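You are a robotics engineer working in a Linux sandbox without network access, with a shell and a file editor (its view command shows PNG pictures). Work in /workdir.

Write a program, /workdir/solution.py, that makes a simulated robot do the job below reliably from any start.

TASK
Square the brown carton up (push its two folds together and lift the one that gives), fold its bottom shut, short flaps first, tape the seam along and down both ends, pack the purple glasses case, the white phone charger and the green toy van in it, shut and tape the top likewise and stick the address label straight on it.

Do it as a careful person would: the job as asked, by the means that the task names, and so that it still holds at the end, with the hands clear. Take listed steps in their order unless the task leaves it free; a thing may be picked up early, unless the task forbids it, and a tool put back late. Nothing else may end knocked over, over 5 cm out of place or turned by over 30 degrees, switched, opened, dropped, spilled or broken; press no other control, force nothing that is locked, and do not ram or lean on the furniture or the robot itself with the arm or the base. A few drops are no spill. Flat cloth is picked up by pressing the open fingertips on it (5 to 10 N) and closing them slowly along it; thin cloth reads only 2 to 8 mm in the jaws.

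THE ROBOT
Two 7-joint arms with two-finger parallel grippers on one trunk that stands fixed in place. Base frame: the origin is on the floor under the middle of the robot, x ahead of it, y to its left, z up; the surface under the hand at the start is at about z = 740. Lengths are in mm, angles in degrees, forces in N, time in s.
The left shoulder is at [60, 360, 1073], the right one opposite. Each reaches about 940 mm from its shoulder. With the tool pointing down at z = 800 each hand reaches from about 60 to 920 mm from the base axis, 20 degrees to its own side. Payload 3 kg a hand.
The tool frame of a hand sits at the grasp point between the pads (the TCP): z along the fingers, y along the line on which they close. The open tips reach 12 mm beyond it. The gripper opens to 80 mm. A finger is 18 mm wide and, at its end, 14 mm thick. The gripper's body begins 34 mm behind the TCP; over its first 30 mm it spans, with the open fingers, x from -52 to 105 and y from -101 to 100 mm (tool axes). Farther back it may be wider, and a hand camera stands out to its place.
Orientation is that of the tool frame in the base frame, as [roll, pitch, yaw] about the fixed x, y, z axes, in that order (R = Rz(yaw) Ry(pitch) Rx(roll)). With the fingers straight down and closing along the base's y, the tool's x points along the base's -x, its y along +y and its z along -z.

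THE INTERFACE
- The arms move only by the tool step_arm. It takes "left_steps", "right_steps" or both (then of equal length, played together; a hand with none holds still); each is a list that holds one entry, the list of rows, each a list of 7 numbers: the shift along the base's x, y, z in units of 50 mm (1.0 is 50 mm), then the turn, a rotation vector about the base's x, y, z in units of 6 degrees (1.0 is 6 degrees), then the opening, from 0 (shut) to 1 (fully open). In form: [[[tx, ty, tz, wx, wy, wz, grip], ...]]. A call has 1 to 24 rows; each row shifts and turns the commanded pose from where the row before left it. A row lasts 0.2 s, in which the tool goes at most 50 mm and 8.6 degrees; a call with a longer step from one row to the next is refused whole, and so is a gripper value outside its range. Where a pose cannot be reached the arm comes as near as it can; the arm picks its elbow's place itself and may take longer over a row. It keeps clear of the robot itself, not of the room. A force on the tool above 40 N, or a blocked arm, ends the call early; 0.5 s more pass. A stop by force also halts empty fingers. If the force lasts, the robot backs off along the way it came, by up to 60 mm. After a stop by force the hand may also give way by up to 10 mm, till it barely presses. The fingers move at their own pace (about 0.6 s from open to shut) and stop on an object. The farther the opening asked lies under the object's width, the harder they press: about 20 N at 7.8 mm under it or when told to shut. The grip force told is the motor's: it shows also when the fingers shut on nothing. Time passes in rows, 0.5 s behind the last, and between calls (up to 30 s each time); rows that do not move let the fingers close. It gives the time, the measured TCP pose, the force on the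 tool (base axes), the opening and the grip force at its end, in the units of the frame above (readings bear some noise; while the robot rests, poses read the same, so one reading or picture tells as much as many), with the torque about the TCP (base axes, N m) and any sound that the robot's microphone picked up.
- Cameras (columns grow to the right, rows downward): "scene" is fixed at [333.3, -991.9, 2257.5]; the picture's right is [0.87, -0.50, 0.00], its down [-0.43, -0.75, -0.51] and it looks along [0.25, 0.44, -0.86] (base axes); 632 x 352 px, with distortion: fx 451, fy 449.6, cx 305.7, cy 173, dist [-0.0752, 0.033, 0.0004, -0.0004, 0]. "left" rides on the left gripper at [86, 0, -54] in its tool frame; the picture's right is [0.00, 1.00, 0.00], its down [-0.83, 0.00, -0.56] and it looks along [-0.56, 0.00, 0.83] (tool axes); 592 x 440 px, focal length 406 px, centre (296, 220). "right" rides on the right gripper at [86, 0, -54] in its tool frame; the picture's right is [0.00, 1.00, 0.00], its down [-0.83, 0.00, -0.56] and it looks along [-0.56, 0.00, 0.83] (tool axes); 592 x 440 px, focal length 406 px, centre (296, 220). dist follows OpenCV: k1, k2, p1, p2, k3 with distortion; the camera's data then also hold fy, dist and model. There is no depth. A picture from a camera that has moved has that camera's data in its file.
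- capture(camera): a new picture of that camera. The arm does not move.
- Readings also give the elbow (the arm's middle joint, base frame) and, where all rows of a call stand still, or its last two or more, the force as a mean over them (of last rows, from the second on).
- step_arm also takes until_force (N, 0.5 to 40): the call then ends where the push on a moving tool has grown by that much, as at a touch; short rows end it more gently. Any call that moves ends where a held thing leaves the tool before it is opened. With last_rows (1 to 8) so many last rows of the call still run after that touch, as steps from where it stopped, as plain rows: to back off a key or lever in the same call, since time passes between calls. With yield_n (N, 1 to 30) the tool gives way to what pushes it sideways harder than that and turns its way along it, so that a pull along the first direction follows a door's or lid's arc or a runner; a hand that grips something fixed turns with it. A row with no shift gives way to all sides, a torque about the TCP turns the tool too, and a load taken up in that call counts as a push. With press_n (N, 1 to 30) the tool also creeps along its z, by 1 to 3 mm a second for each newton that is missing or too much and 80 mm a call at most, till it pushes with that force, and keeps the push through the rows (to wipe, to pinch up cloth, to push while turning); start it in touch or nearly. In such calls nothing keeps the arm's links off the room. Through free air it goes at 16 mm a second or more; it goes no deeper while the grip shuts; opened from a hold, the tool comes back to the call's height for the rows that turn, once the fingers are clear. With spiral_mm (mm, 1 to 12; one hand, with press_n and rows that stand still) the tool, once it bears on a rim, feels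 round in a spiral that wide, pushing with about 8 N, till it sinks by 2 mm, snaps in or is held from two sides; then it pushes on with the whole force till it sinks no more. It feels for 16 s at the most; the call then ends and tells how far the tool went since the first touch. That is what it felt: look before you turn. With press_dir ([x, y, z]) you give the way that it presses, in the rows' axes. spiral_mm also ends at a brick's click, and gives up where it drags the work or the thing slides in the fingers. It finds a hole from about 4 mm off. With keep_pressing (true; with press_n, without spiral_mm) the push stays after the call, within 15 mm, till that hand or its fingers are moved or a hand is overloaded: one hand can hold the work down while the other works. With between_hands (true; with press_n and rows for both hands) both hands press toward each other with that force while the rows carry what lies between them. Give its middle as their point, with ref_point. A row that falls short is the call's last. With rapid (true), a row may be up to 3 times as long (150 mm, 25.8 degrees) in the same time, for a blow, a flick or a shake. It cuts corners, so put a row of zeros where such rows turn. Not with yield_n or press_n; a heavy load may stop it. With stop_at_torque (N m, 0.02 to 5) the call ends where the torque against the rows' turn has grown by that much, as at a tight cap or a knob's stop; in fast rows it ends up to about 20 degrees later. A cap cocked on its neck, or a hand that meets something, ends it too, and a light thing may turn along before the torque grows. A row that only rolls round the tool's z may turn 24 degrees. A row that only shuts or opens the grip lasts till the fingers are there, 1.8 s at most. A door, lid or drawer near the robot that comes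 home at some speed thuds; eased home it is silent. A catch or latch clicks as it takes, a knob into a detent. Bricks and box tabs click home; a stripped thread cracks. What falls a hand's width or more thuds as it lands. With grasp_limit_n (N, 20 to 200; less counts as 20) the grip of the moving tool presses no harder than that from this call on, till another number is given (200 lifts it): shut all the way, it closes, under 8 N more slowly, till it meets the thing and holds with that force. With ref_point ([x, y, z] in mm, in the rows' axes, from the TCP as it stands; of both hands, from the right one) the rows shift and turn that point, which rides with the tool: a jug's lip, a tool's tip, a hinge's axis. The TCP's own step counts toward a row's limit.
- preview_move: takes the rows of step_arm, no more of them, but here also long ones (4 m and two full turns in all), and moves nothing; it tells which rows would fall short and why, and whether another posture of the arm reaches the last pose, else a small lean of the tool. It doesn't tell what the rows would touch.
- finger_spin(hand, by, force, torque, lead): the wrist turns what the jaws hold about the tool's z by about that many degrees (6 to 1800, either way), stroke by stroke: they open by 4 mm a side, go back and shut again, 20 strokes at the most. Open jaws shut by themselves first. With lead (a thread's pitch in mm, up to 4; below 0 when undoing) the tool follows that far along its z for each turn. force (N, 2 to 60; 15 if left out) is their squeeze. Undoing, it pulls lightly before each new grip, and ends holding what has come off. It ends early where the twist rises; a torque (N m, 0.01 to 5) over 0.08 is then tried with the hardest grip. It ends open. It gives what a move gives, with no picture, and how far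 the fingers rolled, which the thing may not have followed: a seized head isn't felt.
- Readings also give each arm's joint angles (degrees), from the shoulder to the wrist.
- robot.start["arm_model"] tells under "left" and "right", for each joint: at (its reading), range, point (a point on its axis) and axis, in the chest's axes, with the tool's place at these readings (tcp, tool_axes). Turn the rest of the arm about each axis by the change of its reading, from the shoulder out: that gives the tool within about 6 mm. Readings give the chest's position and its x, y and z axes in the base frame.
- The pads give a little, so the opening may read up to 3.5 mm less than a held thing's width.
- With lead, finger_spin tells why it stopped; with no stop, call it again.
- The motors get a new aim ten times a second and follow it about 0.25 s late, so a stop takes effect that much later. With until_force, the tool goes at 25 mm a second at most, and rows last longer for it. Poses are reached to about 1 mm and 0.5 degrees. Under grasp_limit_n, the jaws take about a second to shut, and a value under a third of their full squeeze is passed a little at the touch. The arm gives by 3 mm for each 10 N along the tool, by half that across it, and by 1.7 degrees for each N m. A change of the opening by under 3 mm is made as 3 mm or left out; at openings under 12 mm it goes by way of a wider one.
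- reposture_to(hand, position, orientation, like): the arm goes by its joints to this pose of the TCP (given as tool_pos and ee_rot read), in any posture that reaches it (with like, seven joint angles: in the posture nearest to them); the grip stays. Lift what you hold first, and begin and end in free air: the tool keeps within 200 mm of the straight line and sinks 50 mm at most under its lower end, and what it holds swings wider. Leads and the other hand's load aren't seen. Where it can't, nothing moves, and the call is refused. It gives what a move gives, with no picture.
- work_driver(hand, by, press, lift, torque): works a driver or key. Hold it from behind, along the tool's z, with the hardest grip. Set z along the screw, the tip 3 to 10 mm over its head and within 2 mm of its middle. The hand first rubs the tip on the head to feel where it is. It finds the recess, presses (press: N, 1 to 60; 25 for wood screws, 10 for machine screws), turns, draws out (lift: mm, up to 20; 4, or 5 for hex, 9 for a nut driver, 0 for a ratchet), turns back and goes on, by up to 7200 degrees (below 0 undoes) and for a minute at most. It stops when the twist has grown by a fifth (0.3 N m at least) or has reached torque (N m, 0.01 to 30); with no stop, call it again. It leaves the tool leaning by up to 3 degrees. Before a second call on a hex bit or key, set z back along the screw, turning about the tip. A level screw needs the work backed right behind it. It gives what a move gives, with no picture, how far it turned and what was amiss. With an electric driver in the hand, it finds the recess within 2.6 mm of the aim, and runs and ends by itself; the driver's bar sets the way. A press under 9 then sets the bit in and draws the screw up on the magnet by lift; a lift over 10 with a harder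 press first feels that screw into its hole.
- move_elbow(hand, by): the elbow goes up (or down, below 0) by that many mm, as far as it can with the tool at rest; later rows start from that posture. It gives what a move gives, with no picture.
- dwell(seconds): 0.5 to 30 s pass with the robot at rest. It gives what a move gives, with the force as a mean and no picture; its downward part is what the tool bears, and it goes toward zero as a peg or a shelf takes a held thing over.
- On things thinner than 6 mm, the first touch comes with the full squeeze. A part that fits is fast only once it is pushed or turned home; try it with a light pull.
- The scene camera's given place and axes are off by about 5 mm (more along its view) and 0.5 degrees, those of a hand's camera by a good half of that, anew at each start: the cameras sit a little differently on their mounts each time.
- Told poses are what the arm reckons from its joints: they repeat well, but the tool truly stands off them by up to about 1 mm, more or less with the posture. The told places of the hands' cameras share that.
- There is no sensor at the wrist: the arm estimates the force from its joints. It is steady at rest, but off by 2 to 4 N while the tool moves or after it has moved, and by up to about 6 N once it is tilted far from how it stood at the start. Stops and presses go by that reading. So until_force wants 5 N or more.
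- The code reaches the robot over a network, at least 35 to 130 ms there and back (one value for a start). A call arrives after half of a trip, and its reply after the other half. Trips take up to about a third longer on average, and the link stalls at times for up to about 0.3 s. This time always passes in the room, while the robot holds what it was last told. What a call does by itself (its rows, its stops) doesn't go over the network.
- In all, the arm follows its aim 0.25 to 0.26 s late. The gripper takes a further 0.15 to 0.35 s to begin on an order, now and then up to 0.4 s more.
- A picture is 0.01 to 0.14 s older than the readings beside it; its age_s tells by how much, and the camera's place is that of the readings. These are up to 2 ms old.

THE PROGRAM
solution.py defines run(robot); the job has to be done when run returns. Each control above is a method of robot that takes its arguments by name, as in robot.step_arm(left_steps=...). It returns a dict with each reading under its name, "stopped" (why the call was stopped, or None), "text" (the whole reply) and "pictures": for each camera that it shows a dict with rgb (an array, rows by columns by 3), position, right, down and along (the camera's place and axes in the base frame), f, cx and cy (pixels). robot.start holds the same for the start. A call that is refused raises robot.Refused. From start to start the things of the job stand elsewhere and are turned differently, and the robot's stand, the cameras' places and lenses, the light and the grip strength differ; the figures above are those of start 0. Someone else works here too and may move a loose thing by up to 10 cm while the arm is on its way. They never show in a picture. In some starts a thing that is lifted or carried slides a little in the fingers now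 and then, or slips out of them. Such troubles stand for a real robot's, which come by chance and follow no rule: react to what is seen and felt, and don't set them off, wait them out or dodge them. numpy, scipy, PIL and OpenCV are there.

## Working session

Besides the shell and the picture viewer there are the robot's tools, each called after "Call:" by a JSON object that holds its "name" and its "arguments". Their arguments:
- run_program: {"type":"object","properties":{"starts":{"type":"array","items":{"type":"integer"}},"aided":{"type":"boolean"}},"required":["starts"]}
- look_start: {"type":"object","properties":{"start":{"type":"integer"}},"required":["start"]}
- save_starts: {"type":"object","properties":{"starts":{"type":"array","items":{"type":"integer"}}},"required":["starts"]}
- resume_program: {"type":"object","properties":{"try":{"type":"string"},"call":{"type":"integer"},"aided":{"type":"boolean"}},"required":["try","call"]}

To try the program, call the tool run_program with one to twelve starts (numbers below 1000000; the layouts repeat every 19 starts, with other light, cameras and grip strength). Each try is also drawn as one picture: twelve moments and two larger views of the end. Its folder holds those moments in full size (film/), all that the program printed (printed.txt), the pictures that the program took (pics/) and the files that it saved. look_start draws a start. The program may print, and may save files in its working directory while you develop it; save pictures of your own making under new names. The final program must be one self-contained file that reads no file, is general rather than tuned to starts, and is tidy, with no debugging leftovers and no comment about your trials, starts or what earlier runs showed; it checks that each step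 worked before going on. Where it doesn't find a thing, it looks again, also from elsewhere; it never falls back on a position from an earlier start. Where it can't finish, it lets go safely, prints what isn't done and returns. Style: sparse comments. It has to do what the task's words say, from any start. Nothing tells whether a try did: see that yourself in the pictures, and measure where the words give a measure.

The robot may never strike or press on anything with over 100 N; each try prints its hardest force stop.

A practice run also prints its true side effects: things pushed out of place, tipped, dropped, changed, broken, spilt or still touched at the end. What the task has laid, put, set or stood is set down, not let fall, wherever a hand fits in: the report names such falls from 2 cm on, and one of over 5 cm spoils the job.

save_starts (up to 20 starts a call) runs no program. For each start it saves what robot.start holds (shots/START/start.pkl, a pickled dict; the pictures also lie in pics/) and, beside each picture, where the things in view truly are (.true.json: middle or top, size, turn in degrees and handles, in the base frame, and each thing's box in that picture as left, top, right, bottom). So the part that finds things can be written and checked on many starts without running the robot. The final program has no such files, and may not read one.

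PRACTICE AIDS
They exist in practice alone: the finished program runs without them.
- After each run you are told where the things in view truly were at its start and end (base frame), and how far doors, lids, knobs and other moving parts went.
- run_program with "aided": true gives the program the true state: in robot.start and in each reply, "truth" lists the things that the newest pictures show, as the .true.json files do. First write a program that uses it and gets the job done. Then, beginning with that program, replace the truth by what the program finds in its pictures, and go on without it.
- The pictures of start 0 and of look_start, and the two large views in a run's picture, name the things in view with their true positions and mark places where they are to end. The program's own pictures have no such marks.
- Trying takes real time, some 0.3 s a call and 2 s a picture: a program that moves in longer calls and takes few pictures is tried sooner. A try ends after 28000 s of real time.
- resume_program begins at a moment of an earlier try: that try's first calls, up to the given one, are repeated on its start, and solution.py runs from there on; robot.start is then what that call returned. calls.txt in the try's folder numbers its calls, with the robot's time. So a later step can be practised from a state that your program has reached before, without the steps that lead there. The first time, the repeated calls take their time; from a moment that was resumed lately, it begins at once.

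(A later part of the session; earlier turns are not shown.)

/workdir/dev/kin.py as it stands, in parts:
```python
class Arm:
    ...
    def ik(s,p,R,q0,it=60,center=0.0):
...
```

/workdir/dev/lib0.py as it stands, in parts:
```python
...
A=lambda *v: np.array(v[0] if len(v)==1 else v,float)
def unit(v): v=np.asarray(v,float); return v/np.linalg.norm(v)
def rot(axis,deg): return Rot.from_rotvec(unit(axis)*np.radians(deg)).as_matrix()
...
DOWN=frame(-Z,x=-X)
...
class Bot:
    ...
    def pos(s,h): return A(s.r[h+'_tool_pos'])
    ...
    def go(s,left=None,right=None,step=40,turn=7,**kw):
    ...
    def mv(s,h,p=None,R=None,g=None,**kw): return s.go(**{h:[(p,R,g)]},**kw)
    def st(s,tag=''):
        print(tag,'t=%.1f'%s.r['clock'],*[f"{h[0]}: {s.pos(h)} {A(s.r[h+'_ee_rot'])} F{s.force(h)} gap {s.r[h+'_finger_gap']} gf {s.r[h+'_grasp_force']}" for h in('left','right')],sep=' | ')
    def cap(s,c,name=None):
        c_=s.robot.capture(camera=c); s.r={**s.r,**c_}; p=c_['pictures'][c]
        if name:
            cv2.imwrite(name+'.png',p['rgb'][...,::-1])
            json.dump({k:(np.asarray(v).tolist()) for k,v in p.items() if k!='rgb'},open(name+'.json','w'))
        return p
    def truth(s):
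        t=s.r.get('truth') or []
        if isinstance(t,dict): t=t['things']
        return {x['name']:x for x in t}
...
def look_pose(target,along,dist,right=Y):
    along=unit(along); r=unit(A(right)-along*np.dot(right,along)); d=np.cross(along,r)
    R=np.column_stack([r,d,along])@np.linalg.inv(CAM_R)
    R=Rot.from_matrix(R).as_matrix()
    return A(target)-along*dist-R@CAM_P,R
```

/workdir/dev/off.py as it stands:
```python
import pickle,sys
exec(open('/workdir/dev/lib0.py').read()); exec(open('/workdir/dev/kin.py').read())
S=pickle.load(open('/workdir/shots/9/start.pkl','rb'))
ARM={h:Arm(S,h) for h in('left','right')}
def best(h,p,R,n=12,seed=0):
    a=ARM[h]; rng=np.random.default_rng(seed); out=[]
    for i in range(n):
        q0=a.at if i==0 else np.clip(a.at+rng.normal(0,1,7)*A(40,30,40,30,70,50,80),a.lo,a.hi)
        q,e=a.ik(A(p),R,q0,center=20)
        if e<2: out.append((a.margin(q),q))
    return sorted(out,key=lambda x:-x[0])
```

View /workdir/pics/m.png

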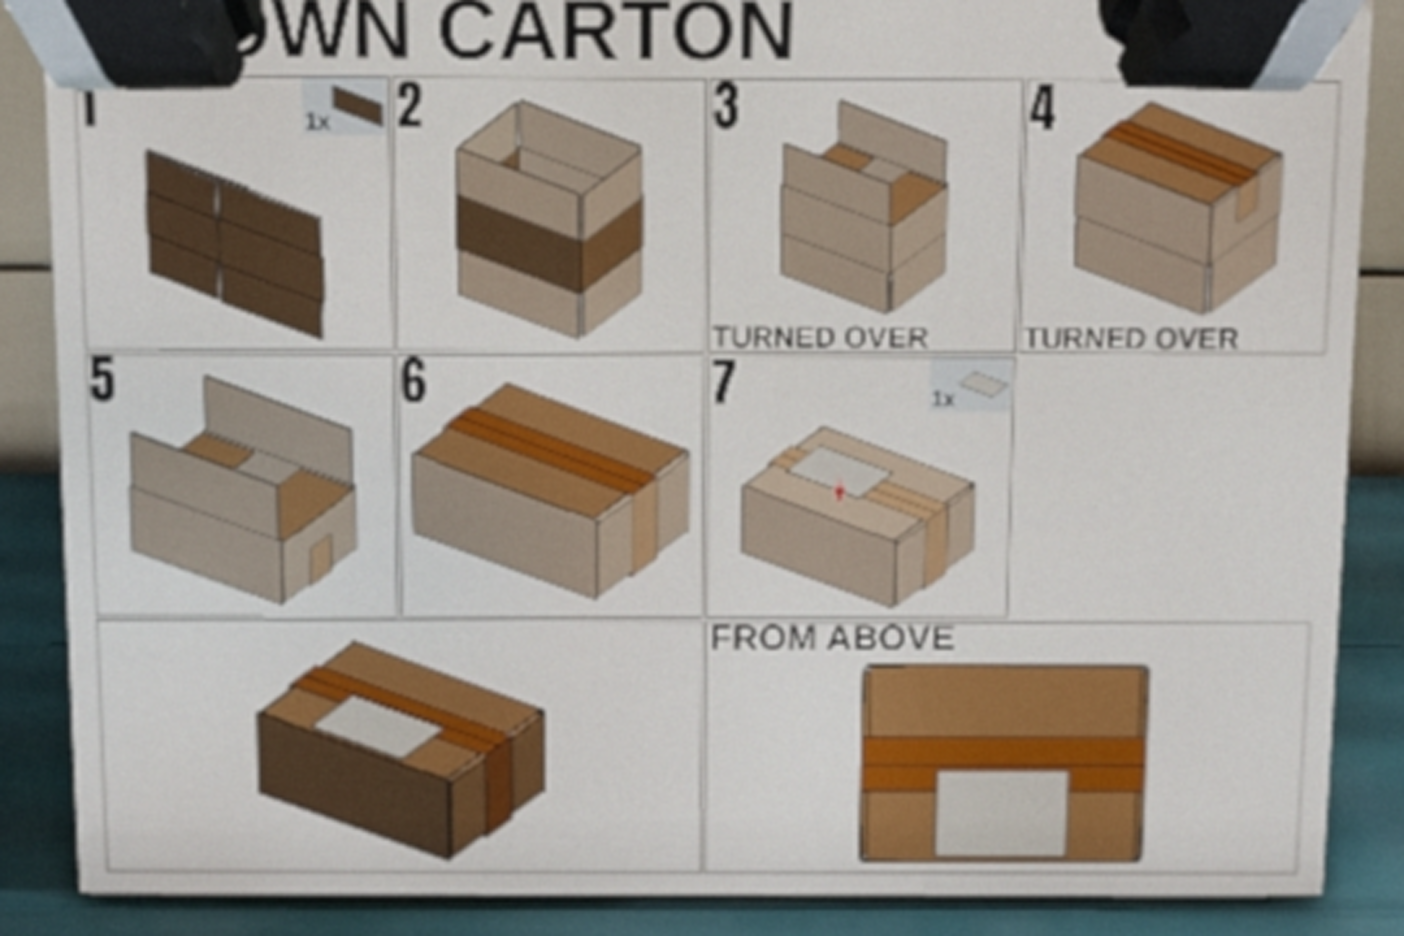

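View /workdir/runs/003_start9/film.png

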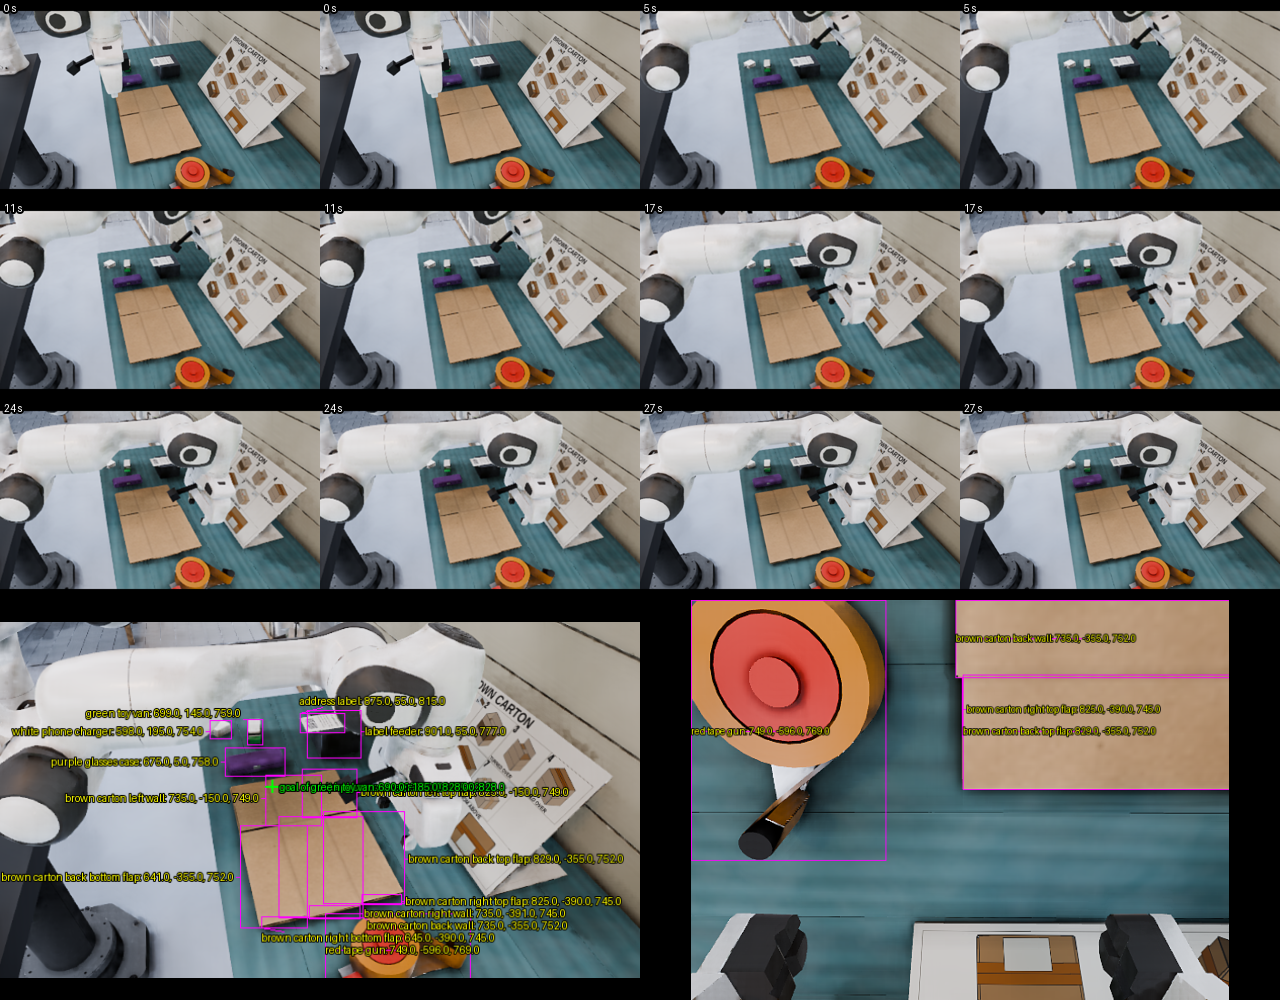

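```bash
cd /workdir && cat > dev/mk.sh <<'EOF'
#!/bin/bash
cd /workdir; cat dev/lib0.py dev/kin.py "$@" > solution.py; python3 -m py_compile solution.py
EOF
cat > dev/mont.py <<'EOF'
import sys,glob,os
from PIL import Image,ImageDraw
# usage: mont.py cols scale run name...
cols=int(sys.argv[1]); sc=float(sys.argv[2])
run=sys.argv[3]
d=sorted(glob.glob('/workdir/runs/*'))[-1] if run=='last' else glob.glob(f'/workdir/runs/{int(run):03d}_*')[0]
fs=[]
for n in sys.argv[4:]: fs+=sorted(glob.glob(f'{d}/{n}.png'))
ims=[Image.open(f).convert('RGB') for f in fs]
w=int(max(i.width for i in ims)*sc); h=int(max(i.height for i in ims)*sc)
M=Image.new('RGB',(w*cols,h*((len(ims)+cols-1)//cols)))
for j,(f,im) in enumerate(zip(fs,ims)):
    im=im.resize((int(im.width*sc),int(im.height*sc)),Image.LANCZOS); ImageDraw.Draw(im).text((3,3),os.path.basename(f)[:-4],fill=(255,255,0))
    M.paste(im,(w*(j%cols),h*(j//cols)))
M.save('/workdir/pics/m.png'); print(d,len(ims),M.size)
EOF
python3 - <<'EOF'
exec(open('/workdir/dev/off.py').read())
a=ARM['right']
for t,al,d,r in [((750,-600,770),(.25,0,-1),330,Y),((860,-590,770),(.7,0,-1),190,Y),((860,-590,770),(.6,-.8,-1),200,(1,1,0)),((850,-590,770),(.2,-1,-.6),220,(1,.2,0)),((850,-600,770),(.6,.6,-1),220,(-.6,1,0)),((800,-600,770),(.3,1,-.6),240,(-1,.3,0)),((690,-620,770),(.1,0,-1),200,Y),((690,-620,770),(0,-1,-.6),220,X),((690,-620,770),(0,1,-.6),220,-X),((690,-620,770),(1,0,-.6),240,Y)]:
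    p,R=look_pose(t,al,d,r); q,e=a.ik(p,R,a.at,center=20); print(p,q,round(e))
EOF
```

```text
[ 732.1 -600.  1009.9] [-14.9  56.4  -7.   38.   -0.9 104.7 -19.9] 0
[ 837.8 -590.   872.9] [-16.2  74.9  -1.   26.8   1.2  77.4 -16.8] 1
[ 835.1 -550.   874.4] [ -5.1  57.7 -11.5  60.7  -0.   56.2  37.9] 0
[ 832.6 -503.   869.6] [ 16.6  60.  -35.3  69.4   6.9  50.1  73.2] 0
[ 818.9 -641.9  892.8] [-25.1  71.1   8.8  31.    0.1  79.9 -58.5] 11
[ 769.2 -702.6  878.7] [ -34.6   74.6    9.7   28.1   15.7   84.6 -107.3] 0
[ 720.  -620.   880.6] [-16.5  76.1  -9.1  21.6  -1.  109.1 -21. ] 5
[ 690.  -532.1  870.4] [ 34.1  45.4 -49.3 107.6  13.   37.5  75.2] 0
[ 690.  -707.9  870.4] [ -35.1   54.     1.7   64.4   19.6   76.9 -131. ] 0
[ 584.9 -620.   880.7] [-22.3  19.2  -0.7 130.   51.8  12.4 -72.2] 0
```

```bash
cd /workdir && cat > dev/e1.py <<'EOF'
def run(robot):
    b=Bot(robot)
    V=[((750,-600,770),(.25,0,-1),330,Y),((850,-590,770),(.8,0,-1),190,Y),((860,-590,770),(.6,-.8,-1),200,(1,1,0)),((850,-590,770),(.2,-1,-.6),220,(1,.2,0)),((690,-620,770),(0,-1,-.6),220,X),((690,-620,770),(.3,0,-1),200,Y),((690,-620,770),(0,1,-.6),220,-X),((790,-600,770),(.3,1,-.6),220,(-1,.3,0)),((835,-590,770),(.7,.7,-1),200,(-.6,1,0))]
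    for i,(t,al,d,r) in enumerate(V):
        p,R=look_pose(t,al,d,r)
        b.mv('right',p,R); print(i,b.pos('right')-p,b.r['right_joint angles'],[l for l in b.r['text'].split('\n') if not l.startswith(('left_','right','chest','clock'))])
        b.cap('right',f'v{i}')
    b.mv('right',(600,-400,1000),DOWN); b.st()
    print(b.truth().get('red tape gun'))
EOF
dev/mk.sh dev/e1.py
```

```text
(no output)
```

Call:
{"name": "run_program", "arguments": {"starts": [9], "aided": true}}

```text
start 9: the program ran to its end; ended at 23 s after 19 calls; force stops 0; side effects: none; picture: runs/004_start9/film.png
truly, at the start (base frame, mm): brown carton middle [735.0, -185.0, 742.0], turned -90.0 degrees; purple glasses case middle [675.0, 5.0, 758.0], turned 2.0 degrees; brown carton inside top [690.0, -185.0, 828.0], turned -90.0 degrees; white phone charger middle [598.0, 195.0, 754.0], turned 123.0 degrees; green toy van middle [699.0, 145.0, 759.0], turned -99.0 degrees; address label middle [875.0, 55.0, 815.0], turned -90.0 degrees; brown carton back bottom flap middle [641.0, -355.0, 752.0], turned to 0.0 degrees (shut 90.0, open 0.0); brown carton right bottom flap middle [645.0, -390.0, 745.0], turned to -0.0 degrees (shut 90.0, open 0.0); brown carton back wall middle [735.0, -355.0, 752.0], turned to 178.0 degrees (shut 90.0, open 0.0); brown carton right wall middle [735.0, -391.0, 745.0], turned to 2.0 degrees (shut 90.0, open 0.0); brown carton front bottom flap middle [641.0, -185.0, 742.0], turned to 0.0 degrees (shut 90.0, open 0.0); brown carton left bottom flap middle [645.0, -150.0, 749.0], turned to 0.0 degrees (shut 90.0, open 0.0); brown carton back top flap middle [829.0, -355.0, 752.0], turned to 0.0 degrees (shut 90.0, open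 0.0); brown carton right top flap middle [825.0, -390.0, 745.0], turned to -0.0 degrees (shut 90.0, open 0.0); red tape gun middle [749.0, -596.0, 769.0], turned 10.0 degrees; brown carton left wall middle [735.0, -150.0, 749.0], turned to 2.0 degrees (shut 90.0, open 0.0)
truly, at the end (base frame, mm): brown carton middle [735.0, -185.0, 742.0], turned -90.0 degrees; purple glasses case middle [675.0, 5.0, 758.0], turned 2.0 degrees; brown carton inside top [690.0, -185.0, 828.0], turned -90.0 degrees; white phone charger middle [598.0, 195.0, 754.0], turned 123.0 degrees; green toy van middle [699.0, 145.0, 759.0], turned -99.0 degrees; address label middle [875.0, 55.0, 815.0], turned -90.0 degrees; brown carton back bottom flap middle [641.0, -355.0, 752.0], turned to 0.0 degrees (shut 90.0, open 0.0); brown carton right bottom flap middle [645.0, -390.0, 745.0], turned to -0.0 degrees (shut 90.0, open 0.0); brown carton back wall middle [735.0, -355.0, 752.0], turned to 178.0 degrees (shut 90.0, open 0.0); brown carton right wall middle [735.0, -391.0, 745.0], turned to 2.0 degrees (shut 90.0, open 0.0); brown carton front bottom flap middle [641.0, -185.0, 742.0], turned to 0.0 degrees (shut 90.0, open 0.0); brown carton right top flap middle [825.0, -390.0, 745.0], turned to -0.0 degrees (shut 90.0, open 0.0); brown carton back top flap middle [829.0, -355.0, 752.0], turned to 0.0 degrees (shut 90.0, open 0.0); red tape gun middle [749.0, -596.0, 769.0], turned 10.0 degrees; brown carton left bottom flap middle [645.0, -150.0, 749.0], turned to 0.0 degrees (shut 90.0, open 0.0); brown carton left wall middle [735.0, -150.0, 749.0], turned to 2.0 degrees (shut 90.0, open 0.0)
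truly, parts that move: brown carton back bottom flap turns from 90 (shut) to 0 (open) degrees: 0 at the start, 0 to 0 on the way, 0 at the end; brown carton right bottom flap turns from 90 (shut) to 0 (open) degrees: -0 at the start, -0 to -0 on the way, -0 at the end; brown carton back wall turns from 90 (shut) to 0 (open) degrees: 178 at the start, 178 to 178 on the way, 178 at the end; brown carton right wall turns from 90 (shut) to 0 (open) degrees: 2 at the start, 2 to 2 on the way, 2 at the end; brown carton front bottom flap turns from 90 (shut) to 0 (open) degrees: 0 at the start, 0 to 0 on the way, 0 at the end; brown carton left bottom flap turns from 90 (shut) to 0 (open) degrees: 0 at the start, 0 to 0 on the way, 0 at the end; brown carton back top flap turns from 90 (shut) to 0 (open) degrees: 0 at the start, 0 to 0 on the way, 0 at the end; brown carton right top flap turns from 90 (shut) to 0 (open) degrees: -0 at the start, -0 to -0 on the way, -0 at the end
0 [ 0.5 -0.5 -0.5] [-15.3, 57.0, -6.5, 37.1, -1.1, 105.1, -19.8] []
1 [-1.2  0.3  0.4] [-15.3, 57.8, -2.8, 59.2, 3.9, 58.7, -18.7] []
2 [0.9 0.7 0.1] [-2.2, 58.2, -16.4, 61.1, 5.0, 55.6, 36.0] []
3 [-0.3 -0.8 -0.5] [13.4, 58.4, -30.3, 69.1, 1.1, 50.3, 75.8] []
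4 [-0.2  1.1 -0.2] [24.8, 38.8, -38.9, 108.5, -2.2, 35.7, 84.8] []
5 [-0.7 -1.3 -0.2] [-14.5, 47.4, -8.8, 73.2, 0.0, 75.6, -21.7] []
6 [-0.5  0.1  0.7] [-44.4, 55.0, 16.6, 65.0, 7.3, 75.3, -125.5] []
7 [ 0.2 -0.3 -0.2] [-38.1, 65.3, 15.9, 47.7, 10.8, 74.6, -107.0] []
8 [ 0.3  0.4 -0. ] [-25.0, 63.8, 5.5, 47.2, 8.1, 70.1, -62.6] []
 | t=23.4 | l: [ 602.1  197.7 1003.5] [ 180.    -0.1 -180. ] F[-1.9  0.4  1.1] gap 80.0 gf 0.1 | r: [ 600.1 -400.4 1000.4] [-179.8   -0.1 -179.7] F[1.5 0.7 2.4] gap 80.0 gf 0.1
{'name': 'red tape gun', 'centre': [749.0, -596.0, 769.0], 'size': [307.0, 125.0, 58.0], 'yaw': 10.0, 'tilt': 0, 'foot_top_z': [740.0, 798.0], 'handles': [[660.0, -630.0, 769.0]]}
```

```bash
cd /workdir && python3 dev/mont.py 3 1 last 'v*'
```

```text
/workdir/runs/004_start9 9 (1776, 1320)
```

View /workdir/pics/m.png

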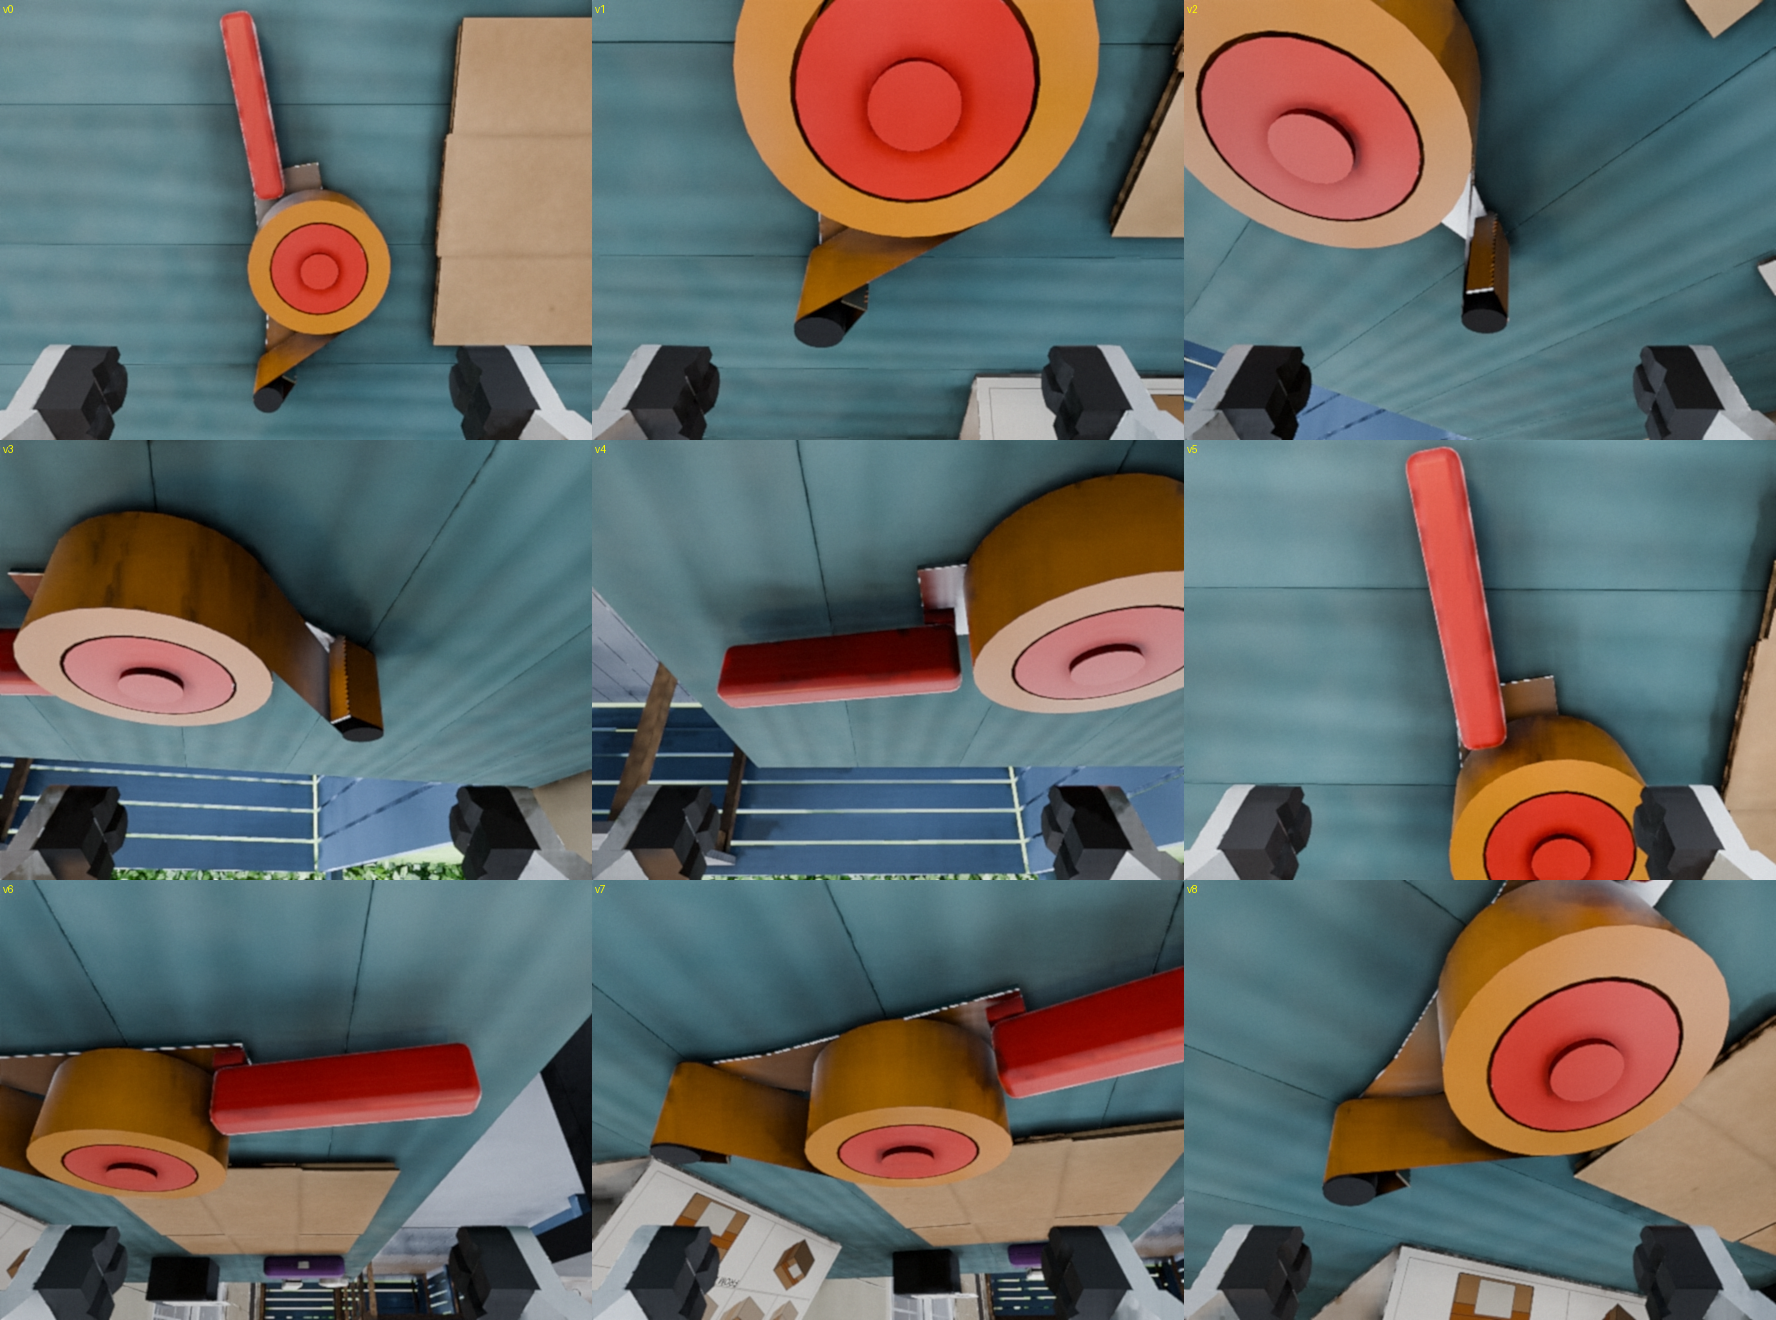

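```bash
cd /workdir && cat > dev/vis0.py <<'EOF'
def project(c,P):
    D=np.asarray(P,float)-A(c['position']); x=D@A(c['right']); y=D@A(c['down']); z=D@A(c['along'])
    z=np.where(z<1,1e-3,z); x,y=x/z,y/z
    if 'dist' in c:
        k1,k2,p1,p2,k3=c['dist']; r2=x*x+y*y; k=1+k1*r2+k2*r2**2+k3*r2**3
        x,y=x*k+2*p1*x*y+p2*(r2+2*x*x),y*k+p1*(r2+2*y*y)+2*p2*x*y
    return np.stack([c['cx']+c['f']*x,c['cy']+c.get('fy',c['f'])*y],-1)
def ortho(c,o,ex,ey,w,h,res=1.):
    u,v=np.meshgrid(np.arange(w)*res,np.arange(h)*res)
    uv=project(c,A(o)+u[...,None]*A(ex)+v[...,None]*A(ey)).astype(np.float32)
    return cv2.remap(c['rgb'],uv[...,0]-.5,uv[...,1]-.5,cv2.INTER_CUBIC)
def ray(c,u,v):
    return unit(A(c['along'])+A(c['right'])*(u-c['cx'])/c['f']+A(c['down'])*(v-c['cy'])/c.get('fy',c['f']))
def hit(c,u,v,z):
    d=ray(c,u,v); o=A(c['position']); return o+d*(z-o[2])/d[2]
def tri(obs):
    M=np.zeros((3,3)); b=np.zeros(3)
    for c,u,v in obs:
        d=ray(c,u,v); Pm=np.eye(3)-np.outer(d,d); M+=Pm; b+=Pm@A(c['position'])
    return np.linalg.solve(M,b)
EOF
cat >> dev/off.py <<'EOF'
exec(open('/workdir/dev/vis0.py').read())
import glob
def rundir(n): return sorted(glob.glob('/workdir/runs/*'))[-1] if n=='last' else glob.glob(f'/workdir/runs/{n:03d}_*')[0]
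def load(n,name):
    d=rundir(n); c=json.load(open(f'{d}/{name}.json')); c['rgb']=cv2.imread(f'{d}/{name}.png')[...,::-1].copy(); return c
def show(im): cv2.imwrite('/workdir/pics/m.png',np.ascontiguousarray(im[...,::-1]))
def grid(im,x0,y0,res,step=10):
    im=im.copy()
    for x in range(int(np.ceil(x0/step))*step,int(x0+im.shape[1]*res),step):
        u=int((x-x0)/res); cv2.line(im,(u,0),(u,8),(255,255,0),1)
        if x%(2*step)==0: cv2.putText(im,str(x),(u-10,20),0,.35,(255,255,0),1)
        for y in range(int(np.ceil(y0/step))*step,int(y0+im.shape[0]*res),step): cv2.circle(im,(u,int((y-y0)/res)),1,(255,255,0),-1)
    for y in range(int(np.ceil(y0/step))*step,int(y0+im.shape[0]*res),step):
        if y%(2*step)==0: cv2.putText(im,str(y),(0,int((y-y0)/res)+4),0,.35,(255,255,0),1)
    return im
EOF
python3 - <<'EOF'
exec(open('/workdir/dev/off.py').read())
V=[load(4,f'v{i}') for i in range(9)]
G=rot(Z,10); c=A(749,-596,0)
def g(p): return G.T@(p-c)
print('knob',g(tri([(V[0],319,271),(V[1],914-592,105),(V[2],1310-1184,147),(V[8],1586-1184,1070-880),(V[3],151,683-440)])))
print('roller top',g(tri([(V[0],267,400),(V[1],819-592,328),(V[2],1484-1184,320),(V[8],1349-1184,1190-880),(V[3],361,734-440),(V[7],675-592,1155-880)])))
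ex=G@X; ey=-G@Y
out=[]
im=grid(ortho(V[0],c+G@A(-170,80,793),ex,ey,1360,640,.25),-170,-80,.25)
ims=[grid(ortho(V[k],c+G@A(100,10,793),ex,ey,340,340,.2),100,-10,.2) for k in (1,2,3,8)]
show(np.vstack([im,np.hstack(ims),grid(ortho(V[5],c+G@A(-170,40,784),ex,ey,1360,400,.25),-170,-40,.25)]))
EOF
```

```text
knob [ 33.6   8.8 795.9]
roller top [140.8 -53.4 795.5]
```

View /workdir/pics/m.png

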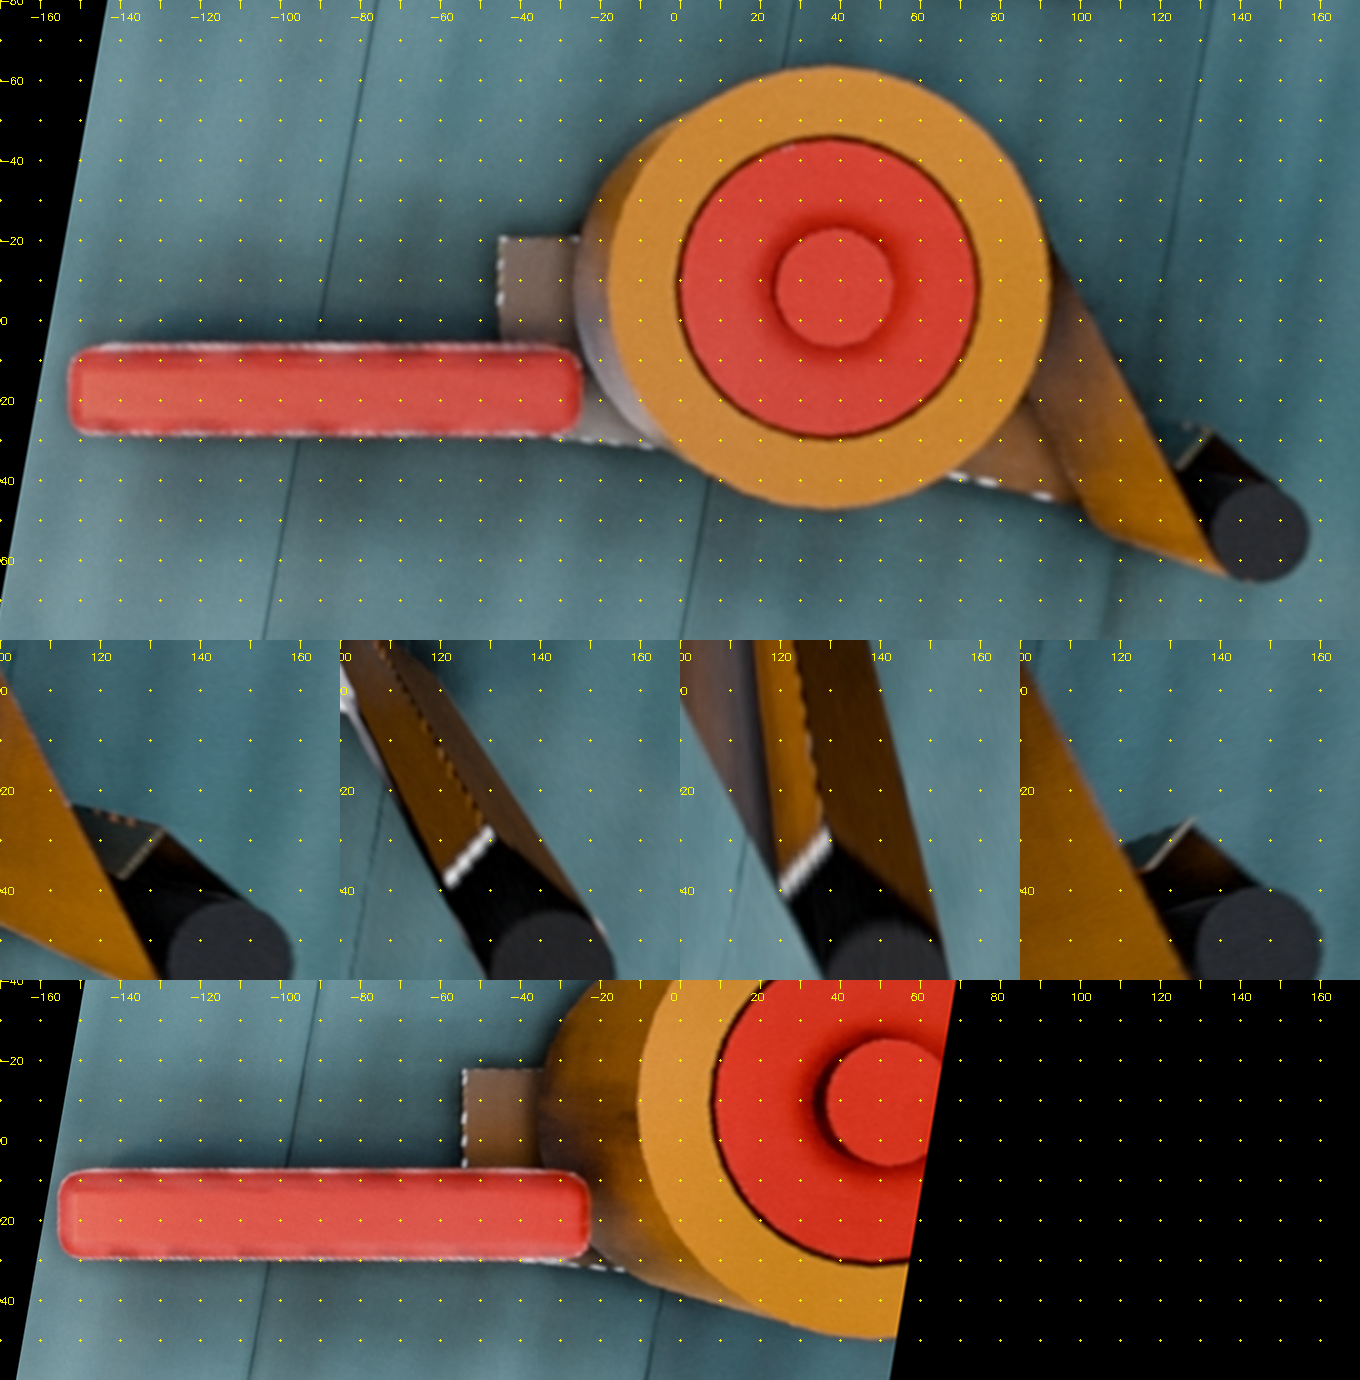

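```bash
cd /workdir && python3 - <<'EOF'
import pickle
for i in range(19):
    s=pickle.load(open(f'shots/{i}/start.pkl','rb')); print(i,s['left_ee_rot'],s['right_ee_rot'],s['right_joint angles'],s['left_joint angles'])
exec(open('/workdir/dev/off.py').read())
a=ARM['left']
p,R=look_pose((600,-230,990),(0,-1,-.05),380,X); print(p,R,a.ik(p,R,a.at,center=20))
EOF
cat > dev/e1.py <<'EOF'
def run(robot):
    b=Bot(robot)
    p,R=look_pose((600,-230,960),(0,-1,-.05),380,X)
    b.go(left=[(p,R)],right=[((600,-230,900),DOWN)]); b.st()
    for i,(a,g) in enumerate([(0,80),(-90,80),(90,80),(90,0)]):
        b.go(right=[((600,-230,900),rot(Z,a)@DOWN,g),(None,None,None,5)]); b.st()
        b.cap('left',f'v{i}')
        if g==0: b.cap('right','r')
EOF
dev/mk.sh dev/e1.py
```

```text
0 [179.9, 0.1, 180.0] [180.0, 0.0, -180.0] [2.1, -2.0, -0.7, 125.2, 0.0, 56.8, 1.5] [12.9, 0.7, 6.3, 115.8, -0.2, 63.5, 19.3]
1 [180.0, 0.0, -180.0] [180.0, 0.0, -180.0] [1.9, -7.9, 3.4, 127.0, 0.5, 60.9, 5.0] [11.5, 4.9, 4.8, 116.9, -0.4, 58.2, 16.5]
2 [-180.0, 0.1, 180.0] [-180.0, 0.0, 180.0] [0.6, -9.6, 4.8, 137.0, 1.0, 52.5, 4.8] [7.3, 7.1, 4.5, 112.2, -0.7, 60.7, 12.1]
3 [180.0, -0.1, 180.0] [-180.0, 0.0, 179.8] [9.9, -3.5, 4.9, 132.6, 0.4, 50.8, 14.7] [19.5, 0.7, 4.2, 128.1, 0.0, 51.3, 23.7]
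4 [180.0, 0.0, 180.0] [-180.0, -0.1, -180.0] [0.8, -10.3, 3.3, 139.9, 0.8, 50.5, 3.6] [15.6, -4.3, 7.4, 131.2, 0.7, 53.1, 22.5]
5 [-180.0, 0.0, 179.8] [-180.0, 0.0, 179.9] [3.8, -17.2, 4.6, 145.2, 1.7, 51.9, 7.2] [10.0, 12.7, 5.5, 110.4, -1.5, 56.9, 16.0]
6 [180.0, 0.0, 180.0] [180.0, 0.0, -180.0] [1.3, -22.7, 0.3, 144.5, 0.2, 58.2, 1.5] [20.8, -2.3, 6.1, 130.5, 0.3, 51.8, 26.7]
7 [180.0, 0.0, -180.0] [180.0, 0.0, 180.0] [5.4, -22.4, 4.7, 152.0, 2.3, 50.4, 8.2] [7.6, 1.5, 4.0, 118.9, -0.1, 59.6, 11.6]
8 [-180.0, 0.0, -180.0] [180.0, 0.0, -180.0] [9.1, -10.2, 5.9, 143.8, 1.5, 46.3, 13.9] [11.8, 8.7, 6.7, 118.6, -1.3, 52.8, 19.2]
9 [180.0, -0.1, -180.0] [180.0, 0.0, -180.0] [-2.4, -1.8, 0.1, 125.3, 0.0, 56.4, -2.3] [11.3, 7.3, 5.5, 119.7, -0.8, 53.0, 17.3]
10 [-180.0, 0.1, -180.0] [-180.0, 0.0, -180.0] [5.1, -11.6, 4.7, 130.5, 1.1, 61.1, 9.2] [17.0, -2.8, 4.7, 120.4, 0.2, 62.3, 21.6]
11 [-180.0, 0.0, -180.0] [-180.0, 0.0, -180.0] [10.3, -14.1, 8.8, 145.6, 2.8, 48.3, 16.9] [5.5, 2.7, 2.8, 123.3, -0.2, 54.0, 8.4]
12 [180.0, 0.1, 179.9] [-180.0, 0.0, -180.0] [1.4, -4.7, -0.1, 125.6, 0.0, 59.1, 1.4] [20.4, 4.6, 4.7, 113.6, -0.4, 61.7, 25.3]
13 [180.0, 0.1, -180.0] [180.0, 0.0, 180.0] [10.8, -0.2, 4.2, 123.5, 0.0, 56.8, 15.0] [8.9, 13.8, 4.8, 104.3, -1.2, 61.9, 14.1]
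14 [180.0, 0.0, 179.9] [180.0, 0.0, 179.9] [11.7, -16.7, 8.1, 135.2, 2.7, 61.4, 18.2] [6.6, -20.9, 8.1, 138.1, 3.2, 62.6, 12.5]
15 [-180.0, 0.1, -180.0] [180.0, 0.0, -180.0] [7.0, -16.6, 5.0, 136.8, 1.6, 59.7, 11.0] [18.8, 13.6, 4.7, 102.7, -1.3, 63.6, 24.0]
16 [180.0, 0.1, 179.9] [-180.0, -0.1, 180.0] [1.9, -19.7, 0.1, 142.2, 0.0, 57.6, 1.9] [13.8, 17.5, 7.7, 98.2, -2.6, 64.5, 22.2]
17 [-180.0, 0.0, -179.9] [180.0, 0.1, 180.0] [-9.5, -11.9, 0.1, 140.1, 0.0, 51.7, -9.4] [-31.1, -17.8, 0.7, 146.9, 0.2, 50.8, -30.6]
18 [-179.9, 0.0, -179.9] [-180.0, 0.0, 180.0] [0.0, -4.2, 3.2, 134.4, 0.3, 49.8, 2.9] [17.8, 11.9, 4.6, 114.8, -1.1, 53.3, 23.1]
[ 600.    54.6 1045.1] [[-0.   1.  -0. ]
 [ 0.6 -0.  -0.8]
 [-0.8 -0.  -0.6]] (array([   7. ,    9.8,   13.1,  118.6,   65.8,   52.8, -113.6]), np.float64(0.0038974706413063046))
```

Call:
{"name": "run_program", "arguments": {"starts": [9]}}

```text
start 9: the program ran to its end; ended at 20 s after 11 calls; force stops 0; side effects: none; picture: runs/005_start9/film.png
truly, at the start (base frame, mm): brown carton middle [735.0, -185.0, 742.0], turned -90.0 degrees; purple glasses case middle [675.0, 5.0, 758.0], turned 2.0 degrees; brown carton inside top [690.0, -185.0, 828.0], turned -90.0 degrees; white phone charger middle [598.0, 195.0, 754.0], turned 123.0 degrees; green toy van middle [699.0, 145.0, 759.0], turned -99.0 degrees; address label middle [875.0, 55.0, 815.0], turned -90.0 degrees; brown carton back bottom flap middle [641.0, -355.0, 752.0], turned to 0.0 degrees (shut 90.0, open 0.0); brown carton right bottom flap middle [645.0, -390.0, 745.0], turned to -0.0 degrees (shut 90.0, open 0.0); brown carton back wall middle [735.0, -355.0, 752.0], turned to 178.0 degrees (shut 90.0, open 0.0); brown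 carton right wall middle [735.0, -391.0, 745.0], turned to 2.0 degrees (shut 90.0, open 0.0); brown carton front bottom flap middle [641.0, -185.0, 742.0], turned to 0.0 degrees (shut 90.0, open 0.0); brown carton left bottom flap middle [645.0, -150.0, 749.0], turned to 0.0 degrees (shut 90.0, open 0.0); brown carton back top flap middle [829.0, -355.0, 752.0], turned to 0.0 degrees (shut 90.0, open 0.0); brown carton right top flap middle [825.0, -390.0, 745.0], turned to -0.0 degrees (shut 90.0, open 0.0); red tape gun middle [749.0, -596.0, 769.0], turned 10.0 degrees; brown carton left wall middle [735.0, -150.0, 749.0], turned to 2.0 degrees (shut 90.0, open 0.0)
truly, at the end (base frame, mm): brown carton middle [735.0, -185.0, 742.0], turned -90.0 degrees; purple glasses case middle [675.0, 5.0, 758.0], turned 2.0 degrees; brown carton inside top [690.0, -185.0, 828.0], turned -90.0 degrees; address label middle [875.0, 55.0, 815.0], turned -90.0 degrees; brown carton front bottom flap middle [641.0, -185.0, 742.0], turned to 0.0 degrees (shut 90.0, open 0.0); brown carton left bottom flap middle [645.0, -150.0, 749.0], turned to 0.0 degrees (shut 90.0, open 0.0); brown carton back bottom flap middle [641.0, -355.0, 752.0], turned to 0.0 degrees (shut 90.0, open 0.0); brown carton left wall middle [735.0, -150.0, 749.0], turned to 2.0 degrees (shut 90.0, open 0.0); brown carton right bottom flap middle [645.0, -390.0, 745.0], turned to -0.0 degrees (shut 90.0, open 0.0); brown carton back wall middle [735.0, -355.0, 752.0], turned to 178.0 degrees (shut 90.0, open 0.0); brown carton right wall middle [735.0, -391.0, 745.0], turned to 2.0 degrees (shut 90.0, open 0.0); brown carton front top flap middle [829.0, -185.0, 742.0], turned to 0.0 degrees (shut 90.0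, open 0.0); brown carton left top flap middle [825.0, -150.0, 749.0], turned to 0.0 degrees (shut 90.0, open 0.0); brown carton back top flap middle [829.0, -355.0, 752.0], turned to 0.0 degrees (shut 90.0, open 0.0); brown carton right top flap middle [825.0, -390.0, 745.0], turned to -0.0 degrees (shut 90.0, open 0.0); label feeder middle [901.0, 55.0, 777.0], turned -90.0 degrees
truly, parts that move: brown carton back bottom flap turns from 90 (shut) to 0 (open) degrees: 0 at the start, 0 to 0 on the way, 0 at the end; brown carton right bottom flap turns from 90 (shut) to 0 (open) degrees: -0 at the start, -0 to -0 on the way, -0 at the end; brown carton back wall turns from 90 (shut) to 0 (open) degrees: 178 at the start, 178 to 178 on the way, 178 at the end; brown carton right wall turns from 90 (shut) to 0 (open) degrees: 2 at the start, 2 to 2 on the way, 2 at the end; brown carton front bottom flap turns from 90 (shut) to 0 (open) degrees: 0 at the start, 0 to 0 on the way, 0 at the end; brown carton left bottom flap turns from 90 (shut) to 0 (open) degrees: 0 at the start, 0 to 0 on the way, 0 at the end; brown carton back top flap turns from 90 (shut) to 0 (open) degrees: 0 at the start, 0 to 0 on the way, 0 at the end; brown carton right top flap turns from 90 (shut) to 0 (open) degrees: -0 at the start, -0 to -0 on the way, -0 at the end
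 | t=3.7 | l: [ 599.4   55.  1016.3] [179.6  53.2  89.6] F[-2.3 -1.8 -1.7] gap 80.0 gf 0.1 | r: [ 600.  -229.9  900.5] [ 180.    0. -180.] F[ 1.1 -1.5  1.3] gap 80.0 gf 0.0
 | t=5.5 | l: [ 599.4   55.2 1016.1] [179.8  53.2  89.8] F[-2.4 -1.6 -2.2] gap 80.0 gf 0.1 | r: [ 600.3 -230.1  899.3] [ 180.    0. -180.] F[ 1.  -1.7  1.2] gap 80.0 gf 0.0
 | t=9.9 | l: [ 599.4   55.2 1016.1] [179.8  53.2  89.8] F[-2.4 -1.7 -2.4] gap 80.0 gf 0.1 | r: [ 600.6 -229.7  901. ] [179.9   0.   90.2] F[1.  0.1 1.8] gap 80.0 gf 0.0
 | t=17.6 | l: [ 599.4   55.2 1016.1] [179.8  53.2  89.8] F[-2.3 -1.5 -2.2] gap 80.0 gf 0.1 | r: [ 600.2 -229.6  900.9] [-179.9   -0.1  -90.2] F[-0.1 -0.2  1.7] gap 80.0 gf 0.1
 | t=19.5 | l: [ 599.4   55.2 1016.1] [179.8  53.2  89.8] F[-2.3 -1.4 -2.3] gap 80.0 gf 0.0 | r: [ 600.2 -229.9  900. ] [-179.9   -0.1  -89.7] F[0.  0.  1.8] gap 0.0 gf 23.1
```

```bash
cd /workdir && python3 - <<'EOF'
exec(open('/workdir/dev/off.py').read())
ims=[grid(ortho(load('last',f'v{k}'),A(600-130,-230,900+230),X,-Z,650,650,.4),-130,-230,.4) for k in range(4)]
show(np.vstack([np.hstack(ims[:2]),np.hstack(ims[2:])]))
EOF
```

```text
(no output)
```

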